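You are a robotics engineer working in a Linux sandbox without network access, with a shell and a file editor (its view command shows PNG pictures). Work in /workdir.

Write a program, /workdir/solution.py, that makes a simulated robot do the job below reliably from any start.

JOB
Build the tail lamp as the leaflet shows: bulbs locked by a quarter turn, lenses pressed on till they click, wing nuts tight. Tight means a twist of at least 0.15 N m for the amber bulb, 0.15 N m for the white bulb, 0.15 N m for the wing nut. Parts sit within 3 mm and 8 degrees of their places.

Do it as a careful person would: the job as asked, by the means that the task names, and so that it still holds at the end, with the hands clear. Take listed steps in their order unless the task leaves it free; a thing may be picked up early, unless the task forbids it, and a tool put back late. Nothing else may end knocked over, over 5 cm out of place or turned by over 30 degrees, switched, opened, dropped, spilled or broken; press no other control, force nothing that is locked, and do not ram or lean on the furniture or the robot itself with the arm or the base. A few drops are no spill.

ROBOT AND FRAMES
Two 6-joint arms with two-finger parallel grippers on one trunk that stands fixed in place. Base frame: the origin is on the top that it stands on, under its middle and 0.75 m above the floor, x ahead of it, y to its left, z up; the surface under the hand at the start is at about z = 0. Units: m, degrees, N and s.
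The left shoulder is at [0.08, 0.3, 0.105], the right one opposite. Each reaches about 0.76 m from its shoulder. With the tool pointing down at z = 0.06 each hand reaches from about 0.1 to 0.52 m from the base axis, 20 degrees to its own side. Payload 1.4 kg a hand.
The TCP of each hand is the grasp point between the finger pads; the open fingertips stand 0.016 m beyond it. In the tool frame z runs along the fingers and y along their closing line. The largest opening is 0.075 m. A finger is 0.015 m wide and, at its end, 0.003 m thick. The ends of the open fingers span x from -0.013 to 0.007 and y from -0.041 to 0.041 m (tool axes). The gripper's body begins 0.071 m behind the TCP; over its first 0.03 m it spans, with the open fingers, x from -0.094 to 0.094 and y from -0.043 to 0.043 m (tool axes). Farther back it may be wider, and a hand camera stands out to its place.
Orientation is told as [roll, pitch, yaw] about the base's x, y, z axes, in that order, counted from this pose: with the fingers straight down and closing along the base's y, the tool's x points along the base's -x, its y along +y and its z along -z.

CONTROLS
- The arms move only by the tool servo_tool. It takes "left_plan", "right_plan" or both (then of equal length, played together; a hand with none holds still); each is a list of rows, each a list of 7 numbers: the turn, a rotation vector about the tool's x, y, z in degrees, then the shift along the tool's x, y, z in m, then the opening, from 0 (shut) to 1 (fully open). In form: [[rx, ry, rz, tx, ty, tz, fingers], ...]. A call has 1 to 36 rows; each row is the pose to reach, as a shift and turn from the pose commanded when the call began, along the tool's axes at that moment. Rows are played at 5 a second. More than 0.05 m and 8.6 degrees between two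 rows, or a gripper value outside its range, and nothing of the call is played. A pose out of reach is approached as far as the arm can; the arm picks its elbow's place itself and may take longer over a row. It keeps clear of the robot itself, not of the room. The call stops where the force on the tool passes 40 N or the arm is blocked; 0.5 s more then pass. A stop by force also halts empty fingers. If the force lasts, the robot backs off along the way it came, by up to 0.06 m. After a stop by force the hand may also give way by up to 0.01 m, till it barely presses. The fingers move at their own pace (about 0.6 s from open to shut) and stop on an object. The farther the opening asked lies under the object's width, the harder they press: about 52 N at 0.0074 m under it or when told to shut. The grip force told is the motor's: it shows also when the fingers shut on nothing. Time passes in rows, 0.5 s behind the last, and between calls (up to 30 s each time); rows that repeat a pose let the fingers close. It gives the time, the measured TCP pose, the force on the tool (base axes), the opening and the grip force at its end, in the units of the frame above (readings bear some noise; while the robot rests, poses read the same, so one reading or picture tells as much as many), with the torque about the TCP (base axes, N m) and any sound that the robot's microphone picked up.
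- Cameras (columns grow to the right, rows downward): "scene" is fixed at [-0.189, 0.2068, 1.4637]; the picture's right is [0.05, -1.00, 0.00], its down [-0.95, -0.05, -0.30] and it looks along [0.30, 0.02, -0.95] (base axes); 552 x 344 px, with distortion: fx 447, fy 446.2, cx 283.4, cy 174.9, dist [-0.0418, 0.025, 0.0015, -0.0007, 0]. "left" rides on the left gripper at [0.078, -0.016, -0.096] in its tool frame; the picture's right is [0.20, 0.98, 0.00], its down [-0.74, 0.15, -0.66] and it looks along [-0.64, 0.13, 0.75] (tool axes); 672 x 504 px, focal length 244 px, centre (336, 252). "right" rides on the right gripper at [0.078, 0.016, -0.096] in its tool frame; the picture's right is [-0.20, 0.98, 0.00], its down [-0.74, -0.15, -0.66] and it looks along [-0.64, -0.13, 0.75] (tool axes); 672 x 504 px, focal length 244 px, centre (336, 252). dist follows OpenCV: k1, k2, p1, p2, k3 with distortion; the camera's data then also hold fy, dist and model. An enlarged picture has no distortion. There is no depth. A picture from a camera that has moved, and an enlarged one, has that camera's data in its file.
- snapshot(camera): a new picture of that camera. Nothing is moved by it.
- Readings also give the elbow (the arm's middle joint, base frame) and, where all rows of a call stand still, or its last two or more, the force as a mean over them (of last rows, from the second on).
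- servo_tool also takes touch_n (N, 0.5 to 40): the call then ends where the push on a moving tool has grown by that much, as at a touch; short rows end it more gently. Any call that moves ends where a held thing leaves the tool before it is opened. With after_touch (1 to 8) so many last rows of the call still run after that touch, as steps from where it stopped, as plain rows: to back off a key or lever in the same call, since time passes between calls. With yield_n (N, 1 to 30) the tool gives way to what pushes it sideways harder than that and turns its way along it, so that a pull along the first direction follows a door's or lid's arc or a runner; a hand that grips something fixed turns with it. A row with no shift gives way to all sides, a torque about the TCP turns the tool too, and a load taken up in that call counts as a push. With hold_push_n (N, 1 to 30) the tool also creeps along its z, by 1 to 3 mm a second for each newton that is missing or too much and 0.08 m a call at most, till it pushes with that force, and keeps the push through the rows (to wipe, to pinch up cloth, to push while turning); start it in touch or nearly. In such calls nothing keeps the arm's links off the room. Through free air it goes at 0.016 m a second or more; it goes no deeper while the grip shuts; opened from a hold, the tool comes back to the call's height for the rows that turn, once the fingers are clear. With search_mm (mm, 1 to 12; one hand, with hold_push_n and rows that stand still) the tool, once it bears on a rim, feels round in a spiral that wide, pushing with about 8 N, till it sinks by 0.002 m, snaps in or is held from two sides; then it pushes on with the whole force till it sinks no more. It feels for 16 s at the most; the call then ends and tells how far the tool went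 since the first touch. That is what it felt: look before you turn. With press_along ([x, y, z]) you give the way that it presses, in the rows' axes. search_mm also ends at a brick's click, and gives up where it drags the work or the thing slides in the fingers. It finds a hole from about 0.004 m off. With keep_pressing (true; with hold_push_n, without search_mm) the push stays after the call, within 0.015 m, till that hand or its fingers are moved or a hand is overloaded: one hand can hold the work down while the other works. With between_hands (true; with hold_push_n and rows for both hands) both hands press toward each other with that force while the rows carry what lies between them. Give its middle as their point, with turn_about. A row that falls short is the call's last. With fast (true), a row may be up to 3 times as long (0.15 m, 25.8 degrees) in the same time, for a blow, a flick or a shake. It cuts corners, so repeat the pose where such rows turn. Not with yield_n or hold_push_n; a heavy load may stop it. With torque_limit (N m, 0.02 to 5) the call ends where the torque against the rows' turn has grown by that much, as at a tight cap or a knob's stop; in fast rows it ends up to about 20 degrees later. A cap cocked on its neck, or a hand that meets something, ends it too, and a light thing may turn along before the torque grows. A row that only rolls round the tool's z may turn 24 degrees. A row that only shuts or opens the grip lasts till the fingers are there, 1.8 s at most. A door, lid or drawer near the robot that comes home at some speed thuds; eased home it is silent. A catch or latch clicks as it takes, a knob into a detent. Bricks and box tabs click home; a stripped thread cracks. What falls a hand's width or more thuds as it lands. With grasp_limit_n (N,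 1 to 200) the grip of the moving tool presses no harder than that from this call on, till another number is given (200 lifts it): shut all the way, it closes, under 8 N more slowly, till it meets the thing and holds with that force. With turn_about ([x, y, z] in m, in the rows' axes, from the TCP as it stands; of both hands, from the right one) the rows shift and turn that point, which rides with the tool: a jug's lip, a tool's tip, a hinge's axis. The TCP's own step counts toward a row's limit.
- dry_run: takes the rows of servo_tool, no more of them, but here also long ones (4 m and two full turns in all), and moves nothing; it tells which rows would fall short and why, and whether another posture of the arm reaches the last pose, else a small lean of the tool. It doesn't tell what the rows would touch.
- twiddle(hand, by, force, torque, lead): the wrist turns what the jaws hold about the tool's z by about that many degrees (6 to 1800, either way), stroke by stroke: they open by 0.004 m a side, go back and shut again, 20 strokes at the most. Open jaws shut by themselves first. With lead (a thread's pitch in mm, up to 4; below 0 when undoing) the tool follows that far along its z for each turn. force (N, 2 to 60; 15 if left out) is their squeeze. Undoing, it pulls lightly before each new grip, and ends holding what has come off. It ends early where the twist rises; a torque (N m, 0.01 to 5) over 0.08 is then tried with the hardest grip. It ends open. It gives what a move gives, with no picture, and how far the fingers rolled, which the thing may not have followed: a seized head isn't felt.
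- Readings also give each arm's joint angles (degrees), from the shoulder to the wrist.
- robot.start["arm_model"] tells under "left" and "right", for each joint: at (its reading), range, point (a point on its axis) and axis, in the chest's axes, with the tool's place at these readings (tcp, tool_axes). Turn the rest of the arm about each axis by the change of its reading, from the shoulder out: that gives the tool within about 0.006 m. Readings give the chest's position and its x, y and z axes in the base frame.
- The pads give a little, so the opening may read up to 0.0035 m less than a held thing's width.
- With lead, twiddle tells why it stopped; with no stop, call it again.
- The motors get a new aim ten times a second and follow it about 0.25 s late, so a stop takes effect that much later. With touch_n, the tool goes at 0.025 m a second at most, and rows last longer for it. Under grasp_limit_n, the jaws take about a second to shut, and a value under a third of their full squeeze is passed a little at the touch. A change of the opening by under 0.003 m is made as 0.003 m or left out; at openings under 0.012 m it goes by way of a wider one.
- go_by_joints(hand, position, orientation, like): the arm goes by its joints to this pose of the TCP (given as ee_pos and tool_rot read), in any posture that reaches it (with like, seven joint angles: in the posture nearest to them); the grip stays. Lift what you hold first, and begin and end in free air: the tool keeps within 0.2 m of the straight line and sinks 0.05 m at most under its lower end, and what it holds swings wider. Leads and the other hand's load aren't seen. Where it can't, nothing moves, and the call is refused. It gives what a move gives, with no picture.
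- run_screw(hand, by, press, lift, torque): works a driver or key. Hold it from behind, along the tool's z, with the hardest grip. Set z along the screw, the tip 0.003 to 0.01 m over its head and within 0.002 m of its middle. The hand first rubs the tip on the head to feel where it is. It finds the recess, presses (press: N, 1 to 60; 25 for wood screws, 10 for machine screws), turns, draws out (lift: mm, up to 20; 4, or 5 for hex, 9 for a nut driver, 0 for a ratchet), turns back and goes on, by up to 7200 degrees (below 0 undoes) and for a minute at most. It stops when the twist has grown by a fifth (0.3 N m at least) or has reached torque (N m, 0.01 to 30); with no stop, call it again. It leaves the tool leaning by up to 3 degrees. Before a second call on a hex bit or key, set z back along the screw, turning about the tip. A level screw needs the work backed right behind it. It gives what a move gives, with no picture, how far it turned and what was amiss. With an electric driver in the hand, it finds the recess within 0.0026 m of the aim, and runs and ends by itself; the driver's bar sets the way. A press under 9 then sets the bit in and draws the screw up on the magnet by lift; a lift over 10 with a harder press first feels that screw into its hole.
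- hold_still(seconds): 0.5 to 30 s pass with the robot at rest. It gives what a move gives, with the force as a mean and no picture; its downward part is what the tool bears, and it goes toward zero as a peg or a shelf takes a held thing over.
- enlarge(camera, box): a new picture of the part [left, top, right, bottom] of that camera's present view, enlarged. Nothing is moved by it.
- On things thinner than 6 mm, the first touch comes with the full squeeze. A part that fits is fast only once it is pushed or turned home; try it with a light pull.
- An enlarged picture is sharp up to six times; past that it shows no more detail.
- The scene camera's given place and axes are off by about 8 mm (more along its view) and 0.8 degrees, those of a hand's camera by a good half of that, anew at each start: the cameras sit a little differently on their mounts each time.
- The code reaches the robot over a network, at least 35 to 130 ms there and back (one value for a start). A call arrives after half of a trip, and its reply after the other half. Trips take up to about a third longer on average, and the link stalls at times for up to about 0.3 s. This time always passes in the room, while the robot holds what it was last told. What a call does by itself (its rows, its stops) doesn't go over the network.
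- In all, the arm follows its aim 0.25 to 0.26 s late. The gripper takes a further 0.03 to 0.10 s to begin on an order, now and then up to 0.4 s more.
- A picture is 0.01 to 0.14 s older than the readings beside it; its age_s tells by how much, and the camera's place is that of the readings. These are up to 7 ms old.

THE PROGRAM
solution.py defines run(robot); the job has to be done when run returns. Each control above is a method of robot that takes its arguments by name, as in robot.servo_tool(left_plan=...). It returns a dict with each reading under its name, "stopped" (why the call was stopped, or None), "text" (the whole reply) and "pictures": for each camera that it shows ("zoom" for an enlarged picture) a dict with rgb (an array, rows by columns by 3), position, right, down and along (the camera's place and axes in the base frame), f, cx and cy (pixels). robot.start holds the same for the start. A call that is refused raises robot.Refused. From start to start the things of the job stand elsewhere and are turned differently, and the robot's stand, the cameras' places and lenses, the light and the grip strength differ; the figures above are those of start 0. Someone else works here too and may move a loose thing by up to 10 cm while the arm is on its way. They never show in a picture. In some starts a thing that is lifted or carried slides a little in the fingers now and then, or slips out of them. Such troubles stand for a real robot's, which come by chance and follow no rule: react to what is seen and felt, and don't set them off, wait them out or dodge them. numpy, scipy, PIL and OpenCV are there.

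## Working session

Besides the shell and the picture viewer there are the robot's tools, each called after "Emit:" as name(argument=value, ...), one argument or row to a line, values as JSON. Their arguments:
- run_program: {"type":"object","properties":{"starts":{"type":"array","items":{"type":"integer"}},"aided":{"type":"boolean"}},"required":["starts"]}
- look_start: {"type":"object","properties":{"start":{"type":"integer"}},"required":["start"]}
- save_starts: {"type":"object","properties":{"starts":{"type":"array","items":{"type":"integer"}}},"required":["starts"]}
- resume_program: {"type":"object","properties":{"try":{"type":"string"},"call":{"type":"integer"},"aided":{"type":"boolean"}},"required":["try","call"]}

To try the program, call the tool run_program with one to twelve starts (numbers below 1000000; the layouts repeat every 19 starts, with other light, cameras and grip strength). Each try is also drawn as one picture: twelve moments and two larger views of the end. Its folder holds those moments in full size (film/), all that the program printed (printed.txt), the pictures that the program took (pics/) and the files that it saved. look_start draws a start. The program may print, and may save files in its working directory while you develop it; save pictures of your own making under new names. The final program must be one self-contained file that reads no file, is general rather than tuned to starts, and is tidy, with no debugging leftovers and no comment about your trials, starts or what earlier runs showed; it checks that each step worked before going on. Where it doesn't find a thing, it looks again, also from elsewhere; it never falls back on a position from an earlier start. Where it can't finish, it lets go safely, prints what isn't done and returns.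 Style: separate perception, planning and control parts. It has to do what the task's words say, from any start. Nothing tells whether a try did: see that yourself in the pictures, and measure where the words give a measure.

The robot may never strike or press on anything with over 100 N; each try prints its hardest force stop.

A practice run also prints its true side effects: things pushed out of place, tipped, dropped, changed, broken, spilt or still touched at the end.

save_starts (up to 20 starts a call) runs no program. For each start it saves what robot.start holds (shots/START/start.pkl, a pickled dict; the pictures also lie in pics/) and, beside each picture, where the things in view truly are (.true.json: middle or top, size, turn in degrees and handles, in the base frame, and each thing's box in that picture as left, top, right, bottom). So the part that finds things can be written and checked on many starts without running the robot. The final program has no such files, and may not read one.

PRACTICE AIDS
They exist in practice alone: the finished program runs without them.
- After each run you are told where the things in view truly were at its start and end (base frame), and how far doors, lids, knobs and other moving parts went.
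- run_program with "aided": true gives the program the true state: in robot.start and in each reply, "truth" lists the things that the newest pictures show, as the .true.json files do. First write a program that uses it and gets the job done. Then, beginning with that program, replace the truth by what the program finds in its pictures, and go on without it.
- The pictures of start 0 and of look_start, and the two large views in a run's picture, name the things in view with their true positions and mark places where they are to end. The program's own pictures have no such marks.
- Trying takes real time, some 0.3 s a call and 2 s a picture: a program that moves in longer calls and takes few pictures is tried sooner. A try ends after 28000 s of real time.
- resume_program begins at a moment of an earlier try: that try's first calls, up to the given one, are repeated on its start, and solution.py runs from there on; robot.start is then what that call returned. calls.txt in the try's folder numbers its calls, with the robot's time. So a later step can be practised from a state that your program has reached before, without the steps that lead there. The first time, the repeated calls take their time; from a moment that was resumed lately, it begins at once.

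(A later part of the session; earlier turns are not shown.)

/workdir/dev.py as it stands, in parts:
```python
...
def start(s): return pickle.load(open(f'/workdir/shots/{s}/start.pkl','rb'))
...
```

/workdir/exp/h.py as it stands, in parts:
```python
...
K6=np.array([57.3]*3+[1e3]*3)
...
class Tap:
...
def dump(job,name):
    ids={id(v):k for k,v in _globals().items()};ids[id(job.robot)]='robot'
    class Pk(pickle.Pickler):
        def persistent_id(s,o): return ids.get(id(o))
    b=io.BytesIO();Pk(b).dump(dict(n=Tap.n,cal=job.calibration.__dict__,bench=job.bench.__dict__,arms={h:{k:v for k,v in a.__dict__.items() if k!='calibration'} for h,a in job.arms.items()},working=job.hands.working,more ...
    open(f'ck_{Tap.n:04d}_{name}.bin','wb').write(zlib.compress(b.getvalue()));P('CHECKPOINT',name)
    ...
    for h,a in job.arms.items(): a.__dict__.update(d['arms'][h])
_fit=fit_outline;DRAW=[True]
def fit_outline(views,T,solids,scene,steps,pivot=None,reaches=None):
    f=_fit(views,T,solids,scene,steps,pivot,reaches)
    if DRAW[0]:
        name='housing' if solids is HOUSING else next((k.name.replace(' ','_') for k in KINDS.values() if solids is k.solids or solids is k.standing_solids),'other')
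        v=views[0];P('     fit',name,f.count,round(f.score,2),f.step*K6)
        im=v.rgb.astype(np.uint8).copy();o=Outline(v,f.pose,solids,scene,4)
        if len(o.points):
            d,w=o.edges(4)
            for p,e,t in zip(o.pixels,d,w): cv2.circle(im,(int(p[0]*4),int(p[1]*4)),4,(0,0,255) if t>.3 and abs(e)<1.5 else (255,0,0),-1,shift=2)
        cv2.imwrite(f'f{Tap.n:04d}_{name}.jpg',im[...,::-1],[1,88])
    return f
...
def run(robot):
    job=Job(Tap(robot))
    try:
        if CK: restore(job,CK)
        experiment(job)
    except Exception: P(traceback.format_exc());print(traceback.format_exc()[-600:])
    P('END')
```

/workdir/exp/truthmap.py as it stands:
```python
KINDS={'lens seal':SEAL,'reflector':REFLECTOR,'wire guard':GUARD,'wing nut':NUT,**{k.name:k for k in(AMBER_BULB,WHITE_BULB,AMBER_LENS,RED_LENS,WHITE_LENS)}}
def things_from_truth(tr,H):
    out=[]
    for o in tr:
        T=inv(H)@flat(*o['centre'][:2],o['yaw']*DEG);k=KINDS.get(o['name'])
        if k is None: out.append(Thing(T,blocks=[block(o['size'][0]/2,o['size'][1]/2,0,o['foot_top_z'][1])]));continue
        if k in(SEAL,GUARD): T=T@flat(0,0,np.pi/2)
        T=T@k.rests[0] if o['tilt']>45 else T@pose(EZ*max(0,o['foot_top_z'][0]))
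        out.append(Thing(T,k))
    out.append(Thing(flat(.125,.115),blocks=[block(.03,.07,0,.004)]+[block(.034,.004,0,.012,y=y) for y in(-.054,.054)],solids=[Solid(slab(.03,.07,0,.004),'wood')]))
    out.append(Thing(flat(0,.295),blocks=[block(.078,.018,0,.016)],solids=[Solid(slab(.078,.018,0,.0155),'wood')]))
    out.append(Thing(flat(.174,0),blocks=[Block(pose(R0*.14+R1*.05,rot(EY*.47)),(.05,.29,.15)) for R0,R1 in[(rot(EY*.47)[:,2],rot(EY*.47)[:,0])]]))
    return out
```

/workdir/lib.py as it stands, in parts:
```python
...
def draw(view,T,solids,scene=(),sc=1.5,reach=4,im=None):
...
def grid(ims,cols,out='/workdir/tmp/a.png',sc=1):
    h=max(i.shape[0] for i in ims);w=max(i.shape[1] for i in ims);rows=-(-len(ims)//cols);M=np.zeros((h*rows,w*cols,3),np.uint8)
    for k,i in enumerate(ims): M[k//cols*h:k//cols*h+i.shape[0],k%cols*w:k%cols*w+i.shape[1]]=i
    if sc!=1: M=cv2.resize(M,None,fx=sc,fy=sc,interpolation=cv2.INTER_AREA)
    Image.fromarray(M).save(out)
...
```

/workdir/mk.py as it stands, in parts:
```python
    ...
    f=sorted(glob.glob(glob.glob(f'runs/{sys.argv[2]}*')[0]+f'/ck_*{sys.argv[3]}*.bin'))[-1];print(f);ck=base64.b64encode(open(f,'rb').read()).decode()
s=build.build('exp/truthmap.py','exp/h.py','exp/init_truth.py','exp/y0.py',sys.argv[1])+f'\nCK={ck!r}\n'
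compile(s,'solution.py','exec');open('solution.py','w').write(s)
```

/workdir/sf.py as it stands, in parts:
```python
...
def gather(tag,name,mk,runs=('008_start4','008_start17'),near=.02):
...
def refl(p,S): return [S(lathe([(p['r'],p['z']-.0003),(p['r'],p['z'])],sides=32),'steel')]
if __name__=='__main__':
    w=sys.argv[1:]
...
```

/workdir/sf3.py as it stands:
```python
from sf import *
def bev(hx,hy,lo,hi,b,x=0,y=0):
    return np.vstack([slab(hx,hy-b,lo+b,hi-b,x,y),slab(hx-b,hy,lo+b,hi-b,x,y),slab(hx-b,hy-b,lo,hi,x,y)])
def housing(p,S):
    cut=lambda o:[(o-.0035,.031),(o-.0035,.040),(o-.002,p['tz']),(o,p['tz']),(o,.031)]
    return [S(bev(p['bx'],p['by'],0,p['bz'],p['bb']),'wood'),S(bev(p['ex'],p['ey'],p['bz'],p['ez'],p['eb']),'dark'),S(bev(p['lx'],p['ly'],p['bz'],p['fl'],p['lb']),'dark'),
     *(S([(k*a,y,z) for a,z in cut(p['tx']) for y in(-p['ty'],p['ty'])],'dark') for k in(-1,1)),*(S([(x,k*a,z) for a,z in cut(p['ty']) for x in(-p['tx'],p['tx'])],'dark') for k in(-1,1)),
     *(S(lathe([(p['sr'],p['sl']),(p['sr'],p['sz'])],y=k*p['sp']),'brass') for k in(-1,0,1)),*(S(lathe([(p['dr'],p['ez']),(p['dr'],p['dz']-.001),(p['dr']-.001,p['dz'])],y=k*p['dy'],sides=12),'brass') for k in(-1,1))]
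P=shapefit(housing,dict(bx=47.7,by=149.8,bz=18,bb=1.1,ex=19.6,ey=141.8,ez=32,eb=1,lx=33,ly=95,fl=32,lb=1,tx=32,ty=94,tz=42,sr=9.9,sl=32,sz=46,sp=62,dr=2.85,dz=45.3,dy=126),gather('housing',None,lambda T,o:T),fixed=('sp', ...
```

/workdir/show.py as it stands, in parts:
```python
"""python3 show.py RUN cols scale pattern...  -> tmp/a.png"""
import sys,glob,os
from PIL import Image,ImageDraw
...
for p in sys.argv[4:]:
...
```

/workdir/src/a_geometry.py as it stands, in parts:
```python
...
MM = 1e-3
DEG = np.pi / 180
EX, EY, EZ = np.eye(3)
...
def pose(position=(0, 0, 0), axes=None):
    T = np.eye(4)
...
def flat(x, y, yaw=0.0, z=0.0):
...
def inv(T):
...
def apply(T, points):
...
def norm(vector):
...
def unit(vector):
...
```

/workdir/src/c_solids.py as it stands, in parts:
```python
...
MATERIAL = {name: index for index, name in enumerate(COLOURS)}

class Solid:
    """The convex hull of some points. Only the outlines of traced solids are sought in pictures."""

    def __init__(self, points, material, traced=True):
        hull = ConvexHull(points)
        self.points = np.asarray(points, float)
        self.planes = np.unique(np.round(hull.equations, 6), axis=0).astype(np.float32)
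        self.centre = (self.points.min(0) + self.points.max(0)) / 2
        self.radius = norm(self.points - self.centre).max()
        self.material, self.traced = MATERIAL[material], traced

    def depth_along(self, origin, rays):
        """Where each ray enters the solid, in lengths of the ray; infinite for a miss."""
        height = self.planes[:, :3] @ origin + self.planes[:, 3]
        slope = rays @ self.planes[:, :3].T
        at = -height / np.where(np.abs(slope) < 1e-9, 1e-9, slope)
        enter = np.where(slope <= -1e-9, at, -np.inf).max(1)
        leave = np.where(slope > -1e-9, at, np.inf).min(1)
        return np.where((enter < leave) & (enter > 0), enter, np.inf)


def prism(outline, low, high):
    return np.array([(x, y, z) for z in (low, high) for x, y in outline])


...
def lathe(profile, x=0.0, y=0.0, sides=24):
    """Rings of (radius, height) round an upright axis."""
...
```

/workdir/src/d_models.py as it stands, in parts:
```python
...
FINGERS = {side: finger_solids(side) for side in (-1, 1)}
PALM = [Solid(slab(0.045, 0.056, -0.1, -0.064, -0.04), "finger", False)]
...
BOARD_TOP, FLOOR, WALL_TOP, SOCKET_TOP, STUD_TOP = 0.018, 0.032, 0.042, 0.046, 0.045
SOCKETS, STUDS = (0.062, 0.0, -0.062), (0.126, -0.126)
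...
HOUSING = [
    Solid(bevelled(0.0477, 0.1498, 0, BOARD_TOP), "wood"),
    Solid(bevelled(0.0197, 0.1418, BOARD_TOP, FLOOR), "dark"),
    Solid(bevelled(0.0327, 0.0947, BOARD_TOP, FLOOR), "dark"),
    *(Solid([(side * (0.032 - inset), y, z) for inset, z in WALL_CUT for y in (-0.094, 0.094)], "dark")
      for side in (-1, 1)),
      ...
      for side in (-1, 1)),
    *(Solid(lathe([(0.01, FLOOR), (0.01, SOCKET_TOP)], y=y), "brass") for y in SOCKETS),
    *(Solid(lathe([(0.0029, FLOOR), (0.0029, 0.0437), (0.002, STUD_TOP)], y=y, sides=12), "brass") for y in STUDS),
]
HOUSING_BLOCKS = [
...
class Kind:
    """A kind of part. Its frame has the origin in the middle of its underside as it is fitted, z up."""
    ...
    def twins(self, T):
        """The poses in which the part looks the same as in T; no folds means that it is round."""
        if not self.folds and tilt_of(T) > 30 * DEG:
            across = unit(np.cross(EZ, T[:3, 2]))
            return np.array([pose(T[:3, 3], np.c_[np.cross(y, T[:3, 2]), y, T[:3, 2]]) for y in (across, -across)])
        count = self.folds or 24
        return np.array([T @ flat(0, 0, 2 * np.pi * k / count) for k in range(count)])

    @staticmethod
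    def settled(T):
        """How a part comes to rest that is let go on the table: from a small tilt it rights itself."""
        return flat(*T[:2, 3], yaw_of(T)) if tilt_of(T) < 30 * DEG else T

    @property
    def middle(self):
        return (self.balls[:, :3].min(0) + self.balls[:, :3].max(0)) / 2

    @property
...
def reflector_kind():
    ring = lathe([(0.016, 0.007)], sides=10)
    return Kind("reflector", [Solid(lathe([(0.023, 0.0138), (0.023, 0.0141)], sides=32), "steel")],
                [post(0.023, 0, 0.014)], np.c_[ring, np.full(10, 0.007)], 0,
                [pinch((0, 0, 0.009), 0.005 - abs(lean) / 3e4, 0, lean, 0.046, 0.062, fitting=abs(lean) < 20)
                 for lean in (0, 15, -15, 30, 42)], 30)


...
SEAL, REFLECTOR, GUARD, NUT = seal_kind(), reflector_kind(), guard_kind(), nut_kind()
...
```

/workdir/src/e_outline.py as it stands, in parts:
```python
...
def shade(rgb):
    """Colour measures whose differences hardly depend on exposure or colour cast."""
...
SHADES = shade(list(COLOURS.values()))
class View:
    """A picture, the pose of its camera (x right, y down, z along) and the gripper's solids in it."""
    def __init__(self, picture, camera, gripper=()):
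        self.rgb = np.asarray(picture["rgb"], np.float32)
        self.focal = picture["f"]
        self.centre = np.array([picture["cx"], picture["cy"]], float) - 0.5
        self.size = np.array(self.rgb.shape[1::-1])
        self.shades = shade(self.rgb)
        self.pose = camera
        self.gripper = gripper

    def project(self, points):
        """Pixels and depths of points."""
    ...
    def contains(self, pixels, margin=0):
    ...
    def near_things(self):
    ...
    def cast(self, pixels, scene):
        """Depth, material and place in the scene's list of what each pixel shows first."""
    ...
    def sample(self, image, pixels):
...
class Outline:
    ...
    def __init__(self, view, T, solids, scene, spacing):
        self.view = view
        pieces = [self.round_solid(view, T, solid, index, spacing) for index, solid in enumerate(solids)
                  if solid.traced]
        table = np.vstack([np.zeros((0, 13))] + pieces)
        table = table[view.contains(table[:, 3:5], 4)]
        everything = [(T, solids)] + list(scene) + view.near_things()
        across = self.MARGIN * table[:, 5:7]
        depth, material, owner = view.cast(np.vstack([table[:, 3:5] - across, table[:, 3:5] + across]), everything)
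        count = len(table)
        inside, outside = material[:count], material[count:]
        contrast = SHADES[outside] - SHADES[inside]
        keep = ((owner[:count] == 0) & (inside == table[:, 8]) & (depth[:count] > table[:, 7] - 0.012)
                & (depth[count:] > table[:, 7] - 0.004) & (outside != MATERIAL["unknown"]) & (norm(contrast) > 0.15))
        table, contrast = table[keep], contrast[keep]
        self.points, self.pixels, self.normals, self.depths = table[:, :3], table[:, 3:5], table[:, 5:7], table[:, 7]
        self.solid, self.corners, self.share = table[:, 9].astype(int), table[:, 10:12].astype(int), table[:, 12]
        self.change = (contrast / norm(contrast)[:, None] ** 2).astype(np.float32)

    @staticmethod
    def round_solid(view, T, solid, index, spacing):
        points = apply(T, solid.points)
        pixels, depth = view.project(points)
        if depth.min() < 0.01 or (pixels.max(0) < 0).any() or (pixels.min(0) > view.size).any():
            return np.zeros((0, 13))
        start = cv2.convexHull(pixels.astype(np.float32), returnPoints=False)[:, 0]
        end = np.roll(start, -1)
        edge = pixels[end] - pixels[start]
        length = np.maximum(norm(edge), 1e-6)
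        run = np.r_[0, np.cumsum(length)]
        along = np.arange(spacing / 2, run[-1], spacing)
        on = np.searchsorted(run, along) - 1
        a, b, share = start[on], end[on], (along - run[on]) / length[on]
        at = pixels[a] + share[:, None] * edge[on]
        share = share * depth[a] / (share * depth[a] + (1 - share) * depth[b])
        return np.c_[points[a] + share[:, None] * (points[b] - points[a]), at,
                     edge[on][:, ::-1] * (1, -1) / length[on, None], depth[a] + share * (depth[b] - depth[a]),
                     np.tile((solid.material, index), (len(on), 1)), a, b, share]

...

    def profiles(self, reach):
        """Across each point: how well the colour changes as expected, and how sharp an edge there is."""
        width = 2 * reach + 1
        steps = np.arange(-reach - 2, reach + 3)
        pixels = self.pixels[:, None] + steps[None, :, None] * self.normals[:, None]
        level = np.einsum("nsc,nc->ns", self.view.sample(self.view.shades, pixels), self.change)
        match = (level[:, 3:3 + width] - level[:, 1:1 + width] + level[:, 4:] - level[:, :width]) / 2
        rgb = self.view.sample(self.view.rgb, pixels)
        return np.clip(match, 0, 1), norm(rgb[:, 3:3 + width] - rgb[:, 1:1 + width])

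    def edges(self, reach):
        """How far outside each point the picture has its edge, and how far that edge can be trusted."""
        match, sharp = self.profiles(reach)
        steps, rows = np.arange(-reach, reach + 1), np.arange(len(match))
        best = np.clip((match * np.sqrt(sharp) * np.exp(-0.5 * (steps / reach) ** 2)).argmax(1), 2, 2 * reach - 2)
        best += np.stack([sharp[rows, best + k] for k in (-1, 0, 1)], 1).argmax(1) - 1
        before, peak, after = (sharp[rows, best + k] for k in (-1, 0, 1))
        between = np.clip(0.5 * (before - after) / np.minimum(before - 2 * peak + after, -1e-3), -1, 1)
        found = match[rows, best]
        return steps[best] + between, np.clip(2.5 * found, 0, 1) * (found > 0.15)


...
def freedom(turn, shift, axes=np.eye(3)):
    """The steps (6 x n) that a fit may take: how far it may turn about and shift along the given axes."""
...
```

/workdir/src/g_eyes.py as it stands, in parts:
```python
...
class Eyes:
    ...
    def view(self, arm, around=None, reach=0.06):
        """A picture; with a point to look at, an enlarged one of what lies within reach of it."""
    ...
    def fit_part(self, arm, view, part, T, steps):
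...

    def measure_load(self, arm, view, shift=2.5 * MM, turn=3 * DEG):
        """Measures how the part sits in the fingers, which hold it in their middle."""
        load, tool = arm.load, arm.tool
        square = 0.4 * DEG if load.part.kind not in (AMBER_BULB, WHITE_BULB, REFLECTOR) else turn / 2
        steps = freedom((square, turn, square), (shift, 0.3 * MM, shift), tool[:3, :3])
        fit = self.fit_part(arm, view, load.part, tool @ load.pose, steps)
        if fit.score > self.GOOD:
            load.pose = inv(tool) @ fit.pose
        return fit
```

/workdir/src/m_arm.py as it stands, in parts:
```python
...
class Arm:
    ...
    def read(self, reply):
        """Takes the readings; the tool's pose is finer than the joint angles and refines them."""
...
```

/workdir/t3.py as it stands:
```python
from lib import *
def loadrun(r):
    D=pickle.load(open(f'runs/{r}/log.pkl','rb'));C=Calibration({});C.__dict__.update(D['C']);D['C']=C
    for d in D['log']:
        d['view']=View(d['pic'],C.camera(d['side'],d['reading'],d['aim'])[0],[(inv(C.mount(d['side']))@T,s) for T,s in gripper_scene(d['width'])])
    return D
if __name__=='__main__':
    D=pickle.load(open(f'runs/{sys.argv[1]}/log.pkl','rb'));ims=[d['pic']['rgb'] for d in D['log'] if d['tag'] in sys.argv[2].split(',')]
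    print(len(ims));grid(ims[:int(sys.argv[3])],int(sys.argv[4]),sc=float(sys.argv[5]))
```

```bash
cd /workdir && python3 show.py 015 4 0.6 0074_ 0077_ 0083_ 0098_r 0108_ 0111_ 0122_r 0133_r 0157_r 0190_r
```

```text
12
```

View /workdir/tmp/a.png

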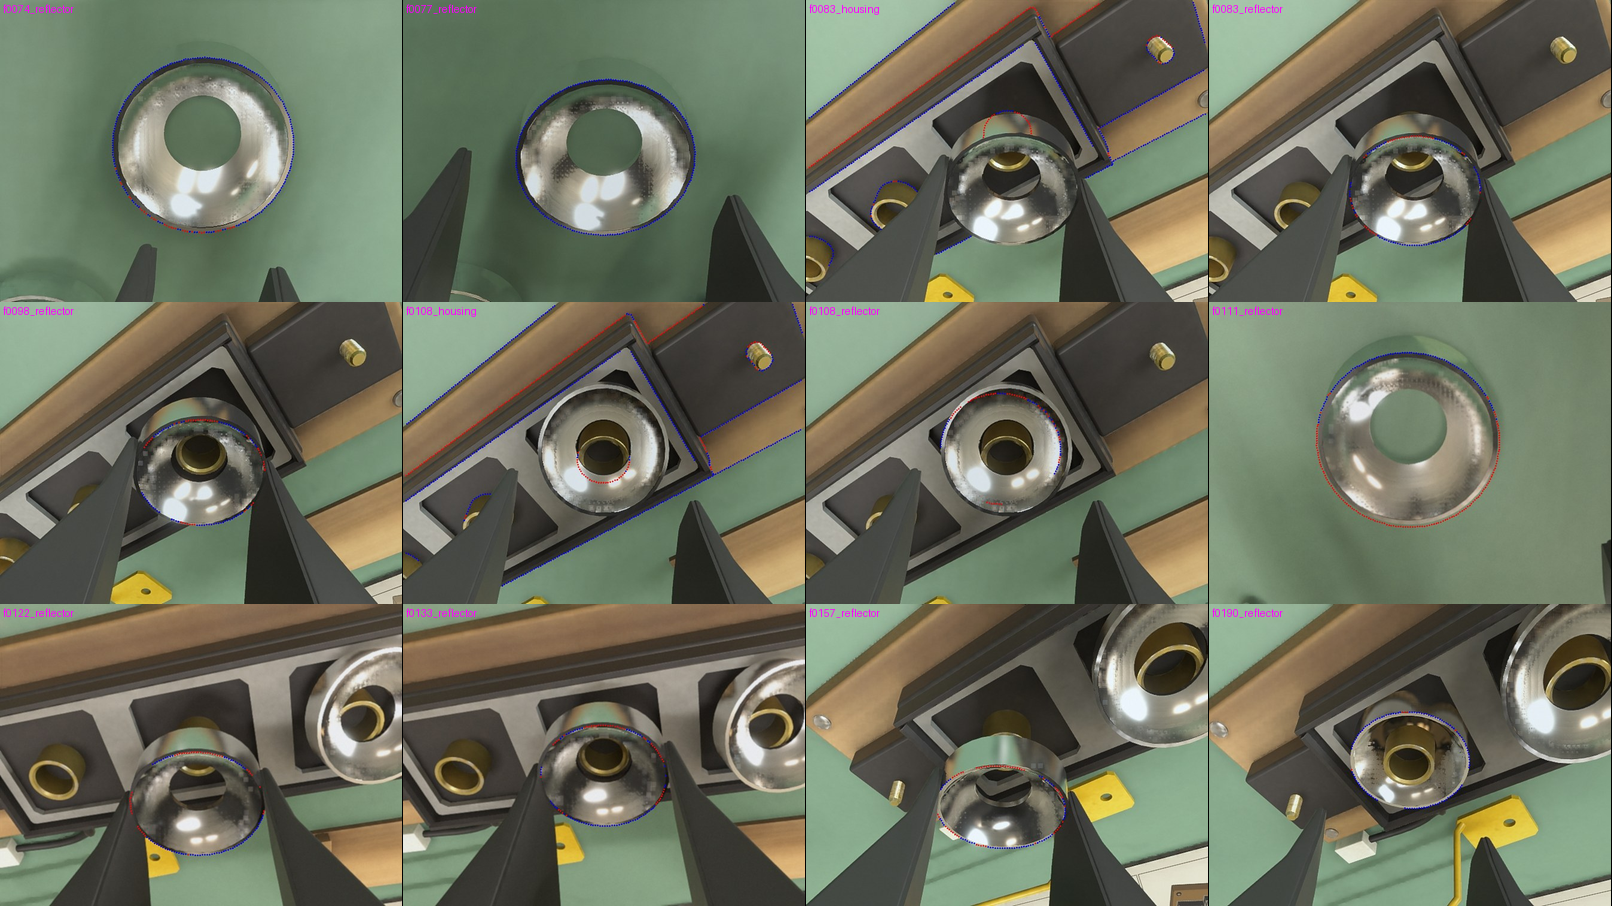

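```bash
cd /workdir && cat > t10.py <<'E'
from sf import *
def lathe_tomo(items,r1,z0,z1,S=20,thr=.15):
    u,z=np.meshgrid(np.arange(0,r1,1/S),np.arange(z1,z0,-1/S));acc=np.zeros(u.shape);cnt=np.zeros(u.shape)+1e-6
    for v,T in items:
        g=cv2.GaussianBlur(np.log(v.rgb+12),(0,0),.7);m=np.sqrt((cv2.Sobel(g,5,1,0)**2+cv2.Sobel(g,5,0,1)**2).sum(-1))/8
        for t in np.arange(0,6.28,.15):
            px=v.project(apply(T,np.stack([u*np.cos(t),u*np.sin(t),z],-1)*MM))[0];ok=v.contains(px,3);acc+=ok*np.minimum(v.sample(m,px)/thr,1);cnt+=ok
    t=acc/cnt;im=cv2.applyColorMap((t/t.max()*255).astype(np.uint8),cv2.COLORMAP_INFERNO)[...,::-1].copy()
    for a in range(r1+1):
        for b in range(z0,z1+1): cv2.circle(im,(a*S,(z1-b)*S),1,(0,255,0),-1)
        if a%2==0: cv2.putText(im,str(a),(a*S-5,12),0,.4,(255,255,255))
    for b in range(z0,z1+1,2): cv2.putText(im,str(b),(0,(z1-b)*S+4),0,.4,(255,255,255))
    return im
if __name__=='__main__':
    items=[]
    for T,vs,sc in gather('reflector','reflector',lambda T,o:T):
        for v in vs:
            f=fit_outline([v],T,REFLECTOR.solids,sc,freedom(0,(.003,.003,.002)));f=fit_outline([v],f.pose,REFLECTOR.solids,sc,freedom(.01,(.001,.001,.001)))
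            print(round(f.score,2),end=' ')
            if f.score>.85: items.append((v,f.pose))
    grid([lathe_tomo(items,26,-3,18,thr=.08)],1,sc=1.8)
E
python3 t10.py
```

```text
0.99 0.97 1.0 0.77 0.96 0.98 0.99 1.0 0.88 0.56 0.91 0.87 1.0 1.0 1.0 0.84 0.96 1.0 
```

View /workdir/tmp/a.png

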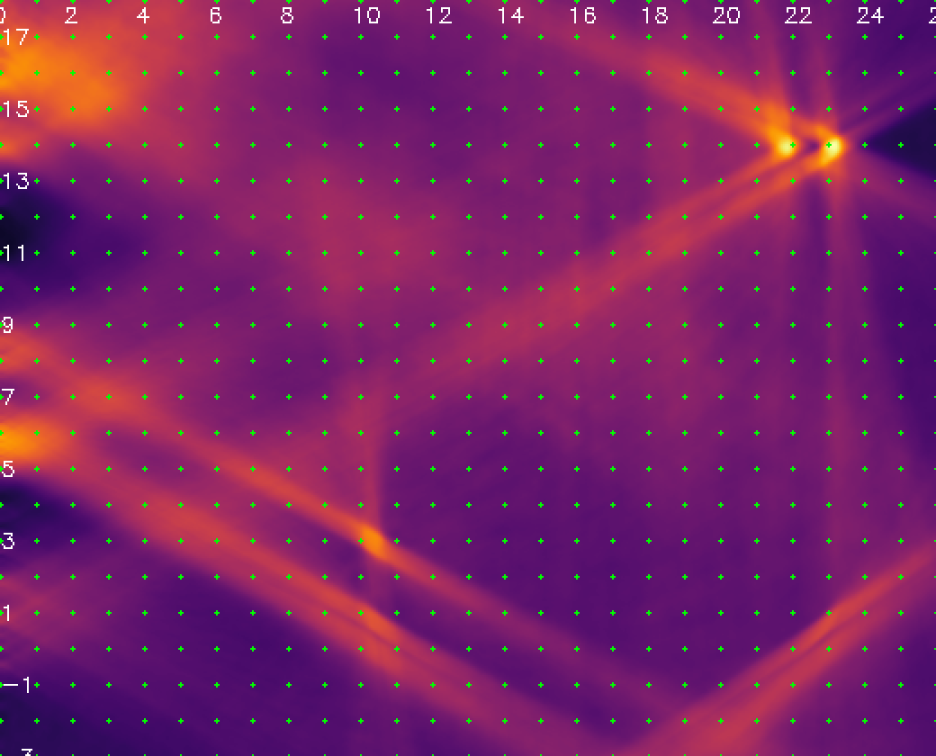

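```bash
cd /workdir && python3 - <<'E'
s=open('src/c_solids.py').read()
s=s.replace('''SHINY''','''SHINY''').replace('''

class Solid:''','''SHINY = [MATERIAL["brass"], MATERIAL["steel"]]


class Solid:''',1)
s=s.replace('''def prism(''','''class Rim:
    """A round edge of a shiny part. It hides nothing, and shows where its face (outward, upward) is toward the eye."""

    radius, material, traced = 0.0, MATERIAL["steel"], True

    def __init__(self, radius, height, face=(0, 1), y=0.0):
        self.points = lathe([(radius, height)], y=y, sides=48)
        self.centre = self.points.mean(0)
        self.faces = face[0] * unit(self.points - self.centre) + face[1] * EZ


def prism(''',1)
open('src/c_solids.py','w').write(s)
s=open('src/e_outline.py').read()
a=s.index('        pieces = [self.round_solid');b=s.index('    @staticmethod\n    def round_solid')
s=s[:a]+'''        pieces = [self.round_solid(view, T, solid, index, spacing) for index, solid in enumerate(solids)
                  if solid.traced]
        table = np.vstack([np.zeros((0, 13))] + pieces)
        table = table[view.contains(table[:, 3:5], 4)]
        everything = [(T, solids)] + list(scene) + view.near_things()
        across = self.MARGIN * table[:, 5:7]
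        depth, material, owner = (found.reshape(2, -1) for found in view.cast(
            np.vstack([table[:, 3:5] - across, table[:, 3:5] + across]), everything))
        contrast = SHADES[material[1]] - SHADES[material[0]]
        rim = np.array([isinstance(solid, Rim) for solid in solids])[table[:, 9].astype(int)]
        silhouette = ((owner[0] == 0) & (material[0] == table[:, 8]) & (depth[0] > table[:, 7] - 0.012)
                      & (depth[1] > table[:, 7] - 0.004) & (material[1] != MATERIAL["unknown"]) & (norm(contrast) > 0.15))
        keep = np.where(rim, ((owner == 0) | (depth > table[:, 7] - 0.004)).all(0), silhouette)
        table, contrast = table[keep], contrast[keep]
        self.points, self.pixels, self.normals, self.depths = table[:, :3], table[:, 3:5], table[:, 5:7], table[:, 7]
        self.solid, self.corners, self.share = table[:, 9].astype(int), table[:, 10:12].astype(int), table[:, 12]
        self.change = (contrast / np.maximum(norm(contrast), 0.15)[:, None] ** 2).astype(np.float32)
        self.shiny = (rim | np.isin(material, SHINY).any(0))[keep]

'''+s[b:]
s=s.replace('''        on = np.searchsorted(run, along) - 1
''','''        on = np.searchsorted(run, along) - 1
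        if isinstance(solid, Rim):
            shown = ((solid.faces @ T[:3, :3].T * unit(view.pose[:3, 3] - points)).sum(1) > 0.05)[start[on]]
            along, on = along[shown], on[shown]
''')
a=s.index('    def profiles(');b=s.index('    def edges(')
s=s[:a]+'''    def profiles(self, reach):
        """Across each point: how well the colour changes as expected, and how sharp an edge there is.

        Metal mirrors its surroundings, so any edge will do there.
        """
        width = 2 * reach + 1
        steps = np.arange(-reach - 2, reach + 3)
        pixels = self.pixels[:, None] + steps[None, :, None] * self.normals[:, None]
        along = 1.5 * self.normals[:, None, ::-1] * (1, -1)
        rgb = sum(self.view.sample(self.view.rgb, pixels + k * along) for k in (-1, 0, 1)) / 3

        def rise(values):
            return (values[:, 3:3 + width] - values[:, 1:1 + width] + values[:, 4:] - values[:, :width]) / 2

        match = np.where(self.shiny[:, None], (norm(rise(np.log(rgb + 12))) - 0.06) / 0.4,
                         rise(np.einsum("nsc,nc->ns", shade(rgb), self.change)))
        return np.clip(match, 0, 1), norm(rgb[:, 3:3 + width] - rgb[:, 1:1 + width])

'''+s[b:]
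s=s.replace("        self.shades = shade(self.rgb)\n","")
open('src/e_outline.py','w').write(s)
s=open('src/d_models.py').read()
s=s.replace('''    *(Solid(lathe([(0.01, FLOOR), (0.01, SOCKET_TOP)], y=y), "brass") for y in SOCKETS),
''','''    *(Solid(lathe([(0.01, FLOOR), (0.01, SOCKET_TOP)], y=y), "brass") for y in SOCKETS),
    *(Rim(0.01, SOCKET_TOP, (0.7, 0), y) for y in SOCKETS), *(Rim(0.0079, 0.045, (-0.7, 0.7), y) for y in SOCKETS),
''')
s=s.replace('''    return Kind("reflector", [Solid(lathe([(0.023, 0.0138), (0.023, 0.0141)], sides=32), "steel")],
''','''    looks = [Solid(lathe([(0.023, 0), (0.023, 0.014)]), "steel", False), Rim(0.023, 0.014), Rim(0.0218, 0.014),
             Rim(0.0104, 0.003, (-0.69, 0.72)), Rim(0.023, 0, (1, 0))]
    return Kind("reflector", looks,
''')
open('src/d_models.py','w').write(s)
s=open('exp/h.py').read()
s=s.replace("        im=v.rgb.astype(np.uint8).copy();","        REC.append(dict(n=Tap.n,name=name,jpg=cv2.imencode('.jpg',v.rgb.astype(np.uint8),[1,95])[1],f=v.focal,c=v.centre,cam=v.pose.copy(),grip=[(a,skey(b)) for a,b in v.gripper],T=T,solids=skey(solids),scene=[(a,skey(b)) for a,b in scene],steps=steps,pivot=pivot,out=f.pose,score=f.score))\n        im=v.rgb.astype(np.uint8).copy();")
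s=s.replace("_fit=fit_outline;",'''REC=[]
def skey(so):
    if so is HOUSING: return 'HOUSING'
    if so is PALM: return 'PALM'
    for k,f in FINGERS.items():
        if so is f: return f'FINGERS[{k}]'
    for n,k in KINDS.items():
        if so is k.solids: return f'KINDS[{n!r}].solids'
        if so is k.standing_solids: return f'KINDS[{n!r}].standing_solids'
    return '[]'
_fit=fit_outline;''').replace("    P('END')","    P('END');pickle.dump(REC,open('rec.pkl','wb'))")
open('exp/h.py','w').write(s)
s=open('src/g_eyes.py').read()
a=s.index('    def measure_load(')
s=s[:a]+'''    def measure_load(self, arm, view):
        """Measures how the part sits in the fingers: first near where it was, then as if it had slid."""
        load, tool = arm.load, arm.tool
        round_part = not load.part.kind.folds
        fits = [self.fit_part(arm, view, load.part, tool @ load.pose, np.c_[
            freedom((square, turn, square), (shift, 0.25 * MM, shift), tool[:3, :3]), np.r_[0, 0, 0, EZ * slide]])
            for square, turn, shift, slide in ((0.3 * DEG, 0.5 * DEG, 0.3 * MM, 0.1 * MM),
                                               ((0.4 + round_part) * DEG, 4 * DEG, 1.2 * MM, 3 * MM))]
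        fit = fits[int(fits[1].score > fits[0].score + 0.08)]
        if fit.score > self.GOOD:
            load.pose = inv(tool) @ fit.pose
        return fit
'''
open('src/g_eyes.py','w').write(s)
E
cat > rec.py <<'E'
from lib import *
exec(open('/workdir/exp/truthmap.py').read())
def recs(run):
    out=[]
    for r in pickle.load(open(glob.glob(f'/workdir/runs/{run}*/rec.pkl')[0],'rb')):
        r['view']=View(dict(rgb=cv2.imdecode(r['jpg'],1),f=r['f'],cx=r['c'][0]+.5,cy=r['c'][1]+.5),r['cam'],[(a,eval(b)) for a,b in r['grip']])
        r['solids']=eval(r['solids']);r['scene']=[(a,eval(b)) for a,b in r['scene']];out.append(r)
    return out
def refit(r,**k): return fit_outline([r['view']],k.get('T',r['T']),r['solids'],r['scene'],k.get('steps',r['steps']),r['pivot'])
E
sed -i 's/gather(.housing.,None/gather("housing",None/' sf3.py; python3 - <<'E'
from t3 import *
D=loadrun('008_start4');ims=[]
for d in [d for d in D['log'] if d['tag']=='housing'][1:16:4]:
    v=d['view'];t=time.time();f=fit_outline([v],np.eye(4),HOUSING,[],freedom(.3*DEG,2*MM),v.pose[:3,3]);print(f.score,f.count,time.time()-t);ims.append(draw(v,f.pose,HOUSING,sc=1))
for d in [d for d in D['log'] if d['tag']=='reflector'][:8]:
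    v=d['view'];f=fit_outline([v],flat(*d['around'][:2]),REFLECTOR.solids,[],freedom(0,(.003,.003,.001)));print(f.score,f.count,f.step*K6);ims.append(draw(v,f.pose,REFLECTOR.solids,sc=1))
grid(ims,4,sc=.6)
E
```

```text
0.8176100628930818 954 0.0997767448425293
0.8473988439306358 865 0.07760977745056152
0.7070217917675545 826 0.0715477466583252
0.7532956685499058 531 0.05514860153198242
0.7709030100334449 598 [ 0.    0.    0.   -0.61  1.12  0.42]
0.7756410256410257 624 [ 0.    0.    0.   -1.67 -0.36  0.43]
0.8023450586264657 597 [ 0.    0.    0.   -1.25 -0.19  0.57]
0.8653295128939829 698 [ 0.    0.    0.    1.61 -1.81 -0.87]
0.47811993517017826 617 [ 0.    0.    0.    2.29 -3.86 -1.63]
0.8285714285714286 595 [ 0.    0.    0.    0.23 -0.73 -1.56]
0.7802631578947369 760 [ 0.    0.    0.    0.63 -1.27 -0.53]
0.6513470681458003 631 [ 0.    0.    0.   -0.71 -0.53  0.51]
```

View /workdir/tmp/a.png

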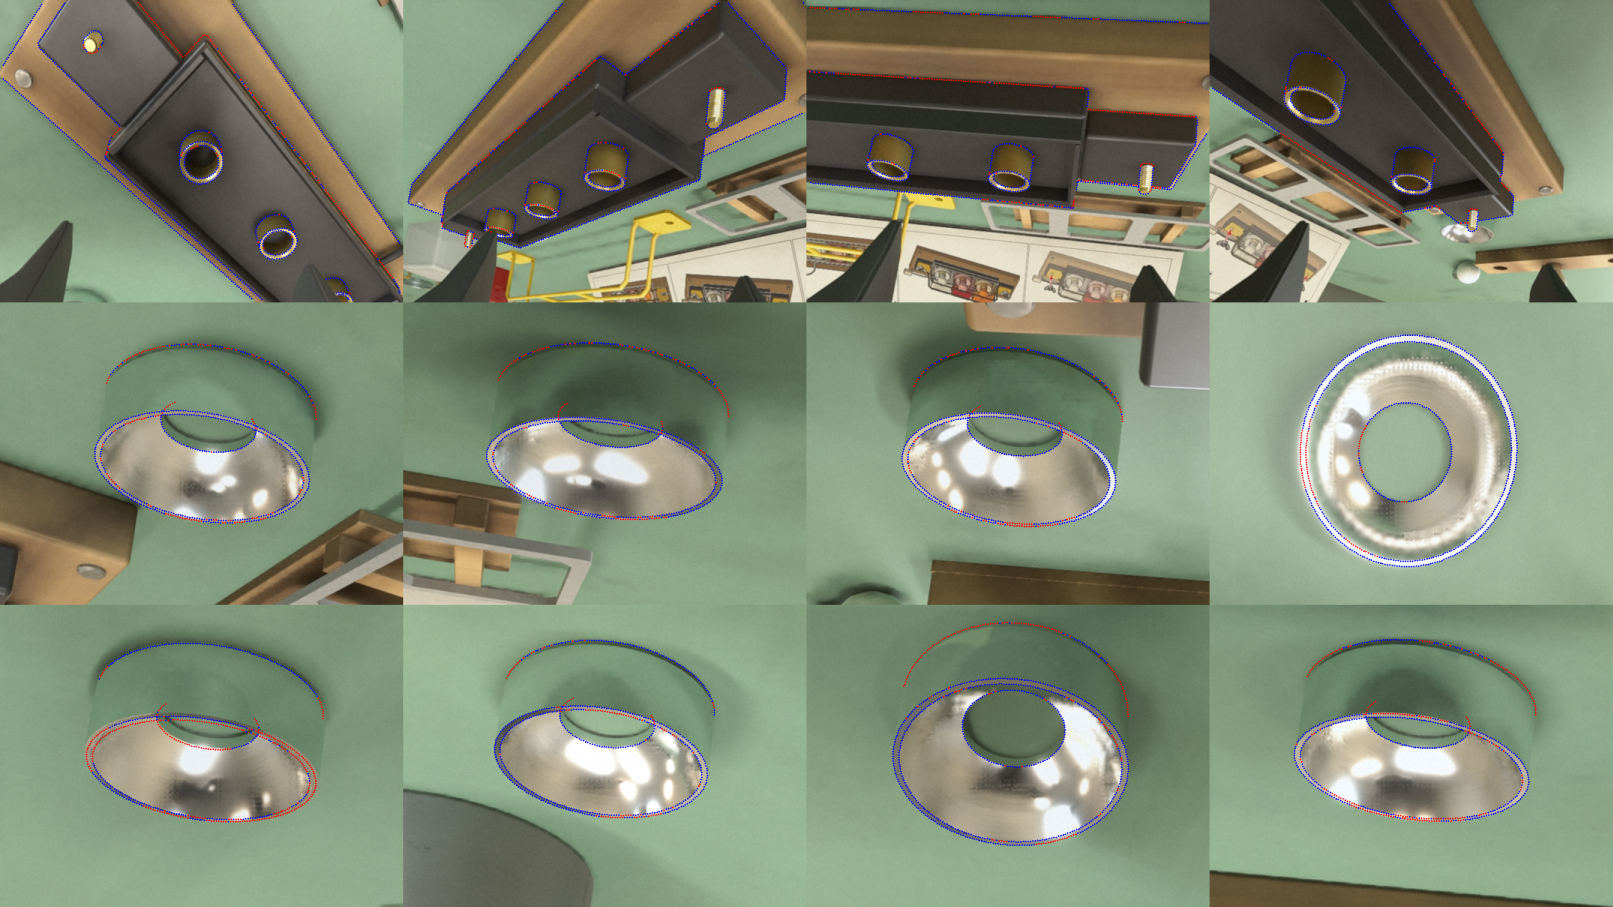

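```bash
cd /workdir && wc -l src/*.py exp/*.py && ls runs
```

```text
   100 src/a_geometry.py
    69 src/b_kinematics.py
   118 src/c_solids.py
   251 src/d_models.py
   239 src/e_outline.py
   115 src/f_calibration.py
    83 src/g_eyes.py
   100 src/k_paths.py
   146 src/l_routes.py
   203 src/m_arm.py
   110 src/n_hands.py
    15 src/z_job.py
    32 exp/base.py
    34 exp/e1.py
    30 exp/e2.py
    16 exp/e3.py
    14 exp/e4.py
    81 exp/h.py
    18 exp/init_truth.py
    50 exp/kin.py
    13 exp/truthmap.py
    46 exp/x0.py
    25 exp/x1.py
    41 exp/y0.py
    33 exp/y1.py
    10 exp/y2.py
  1992 total
002_start0
003_start0
004_start1
004_start17
004_start4
005_start12
006_start12
007_start1
008_start17
008_start4
009_start17
010_start17
011_start17
012_start17
013_start17
014_start17
015_start17
```

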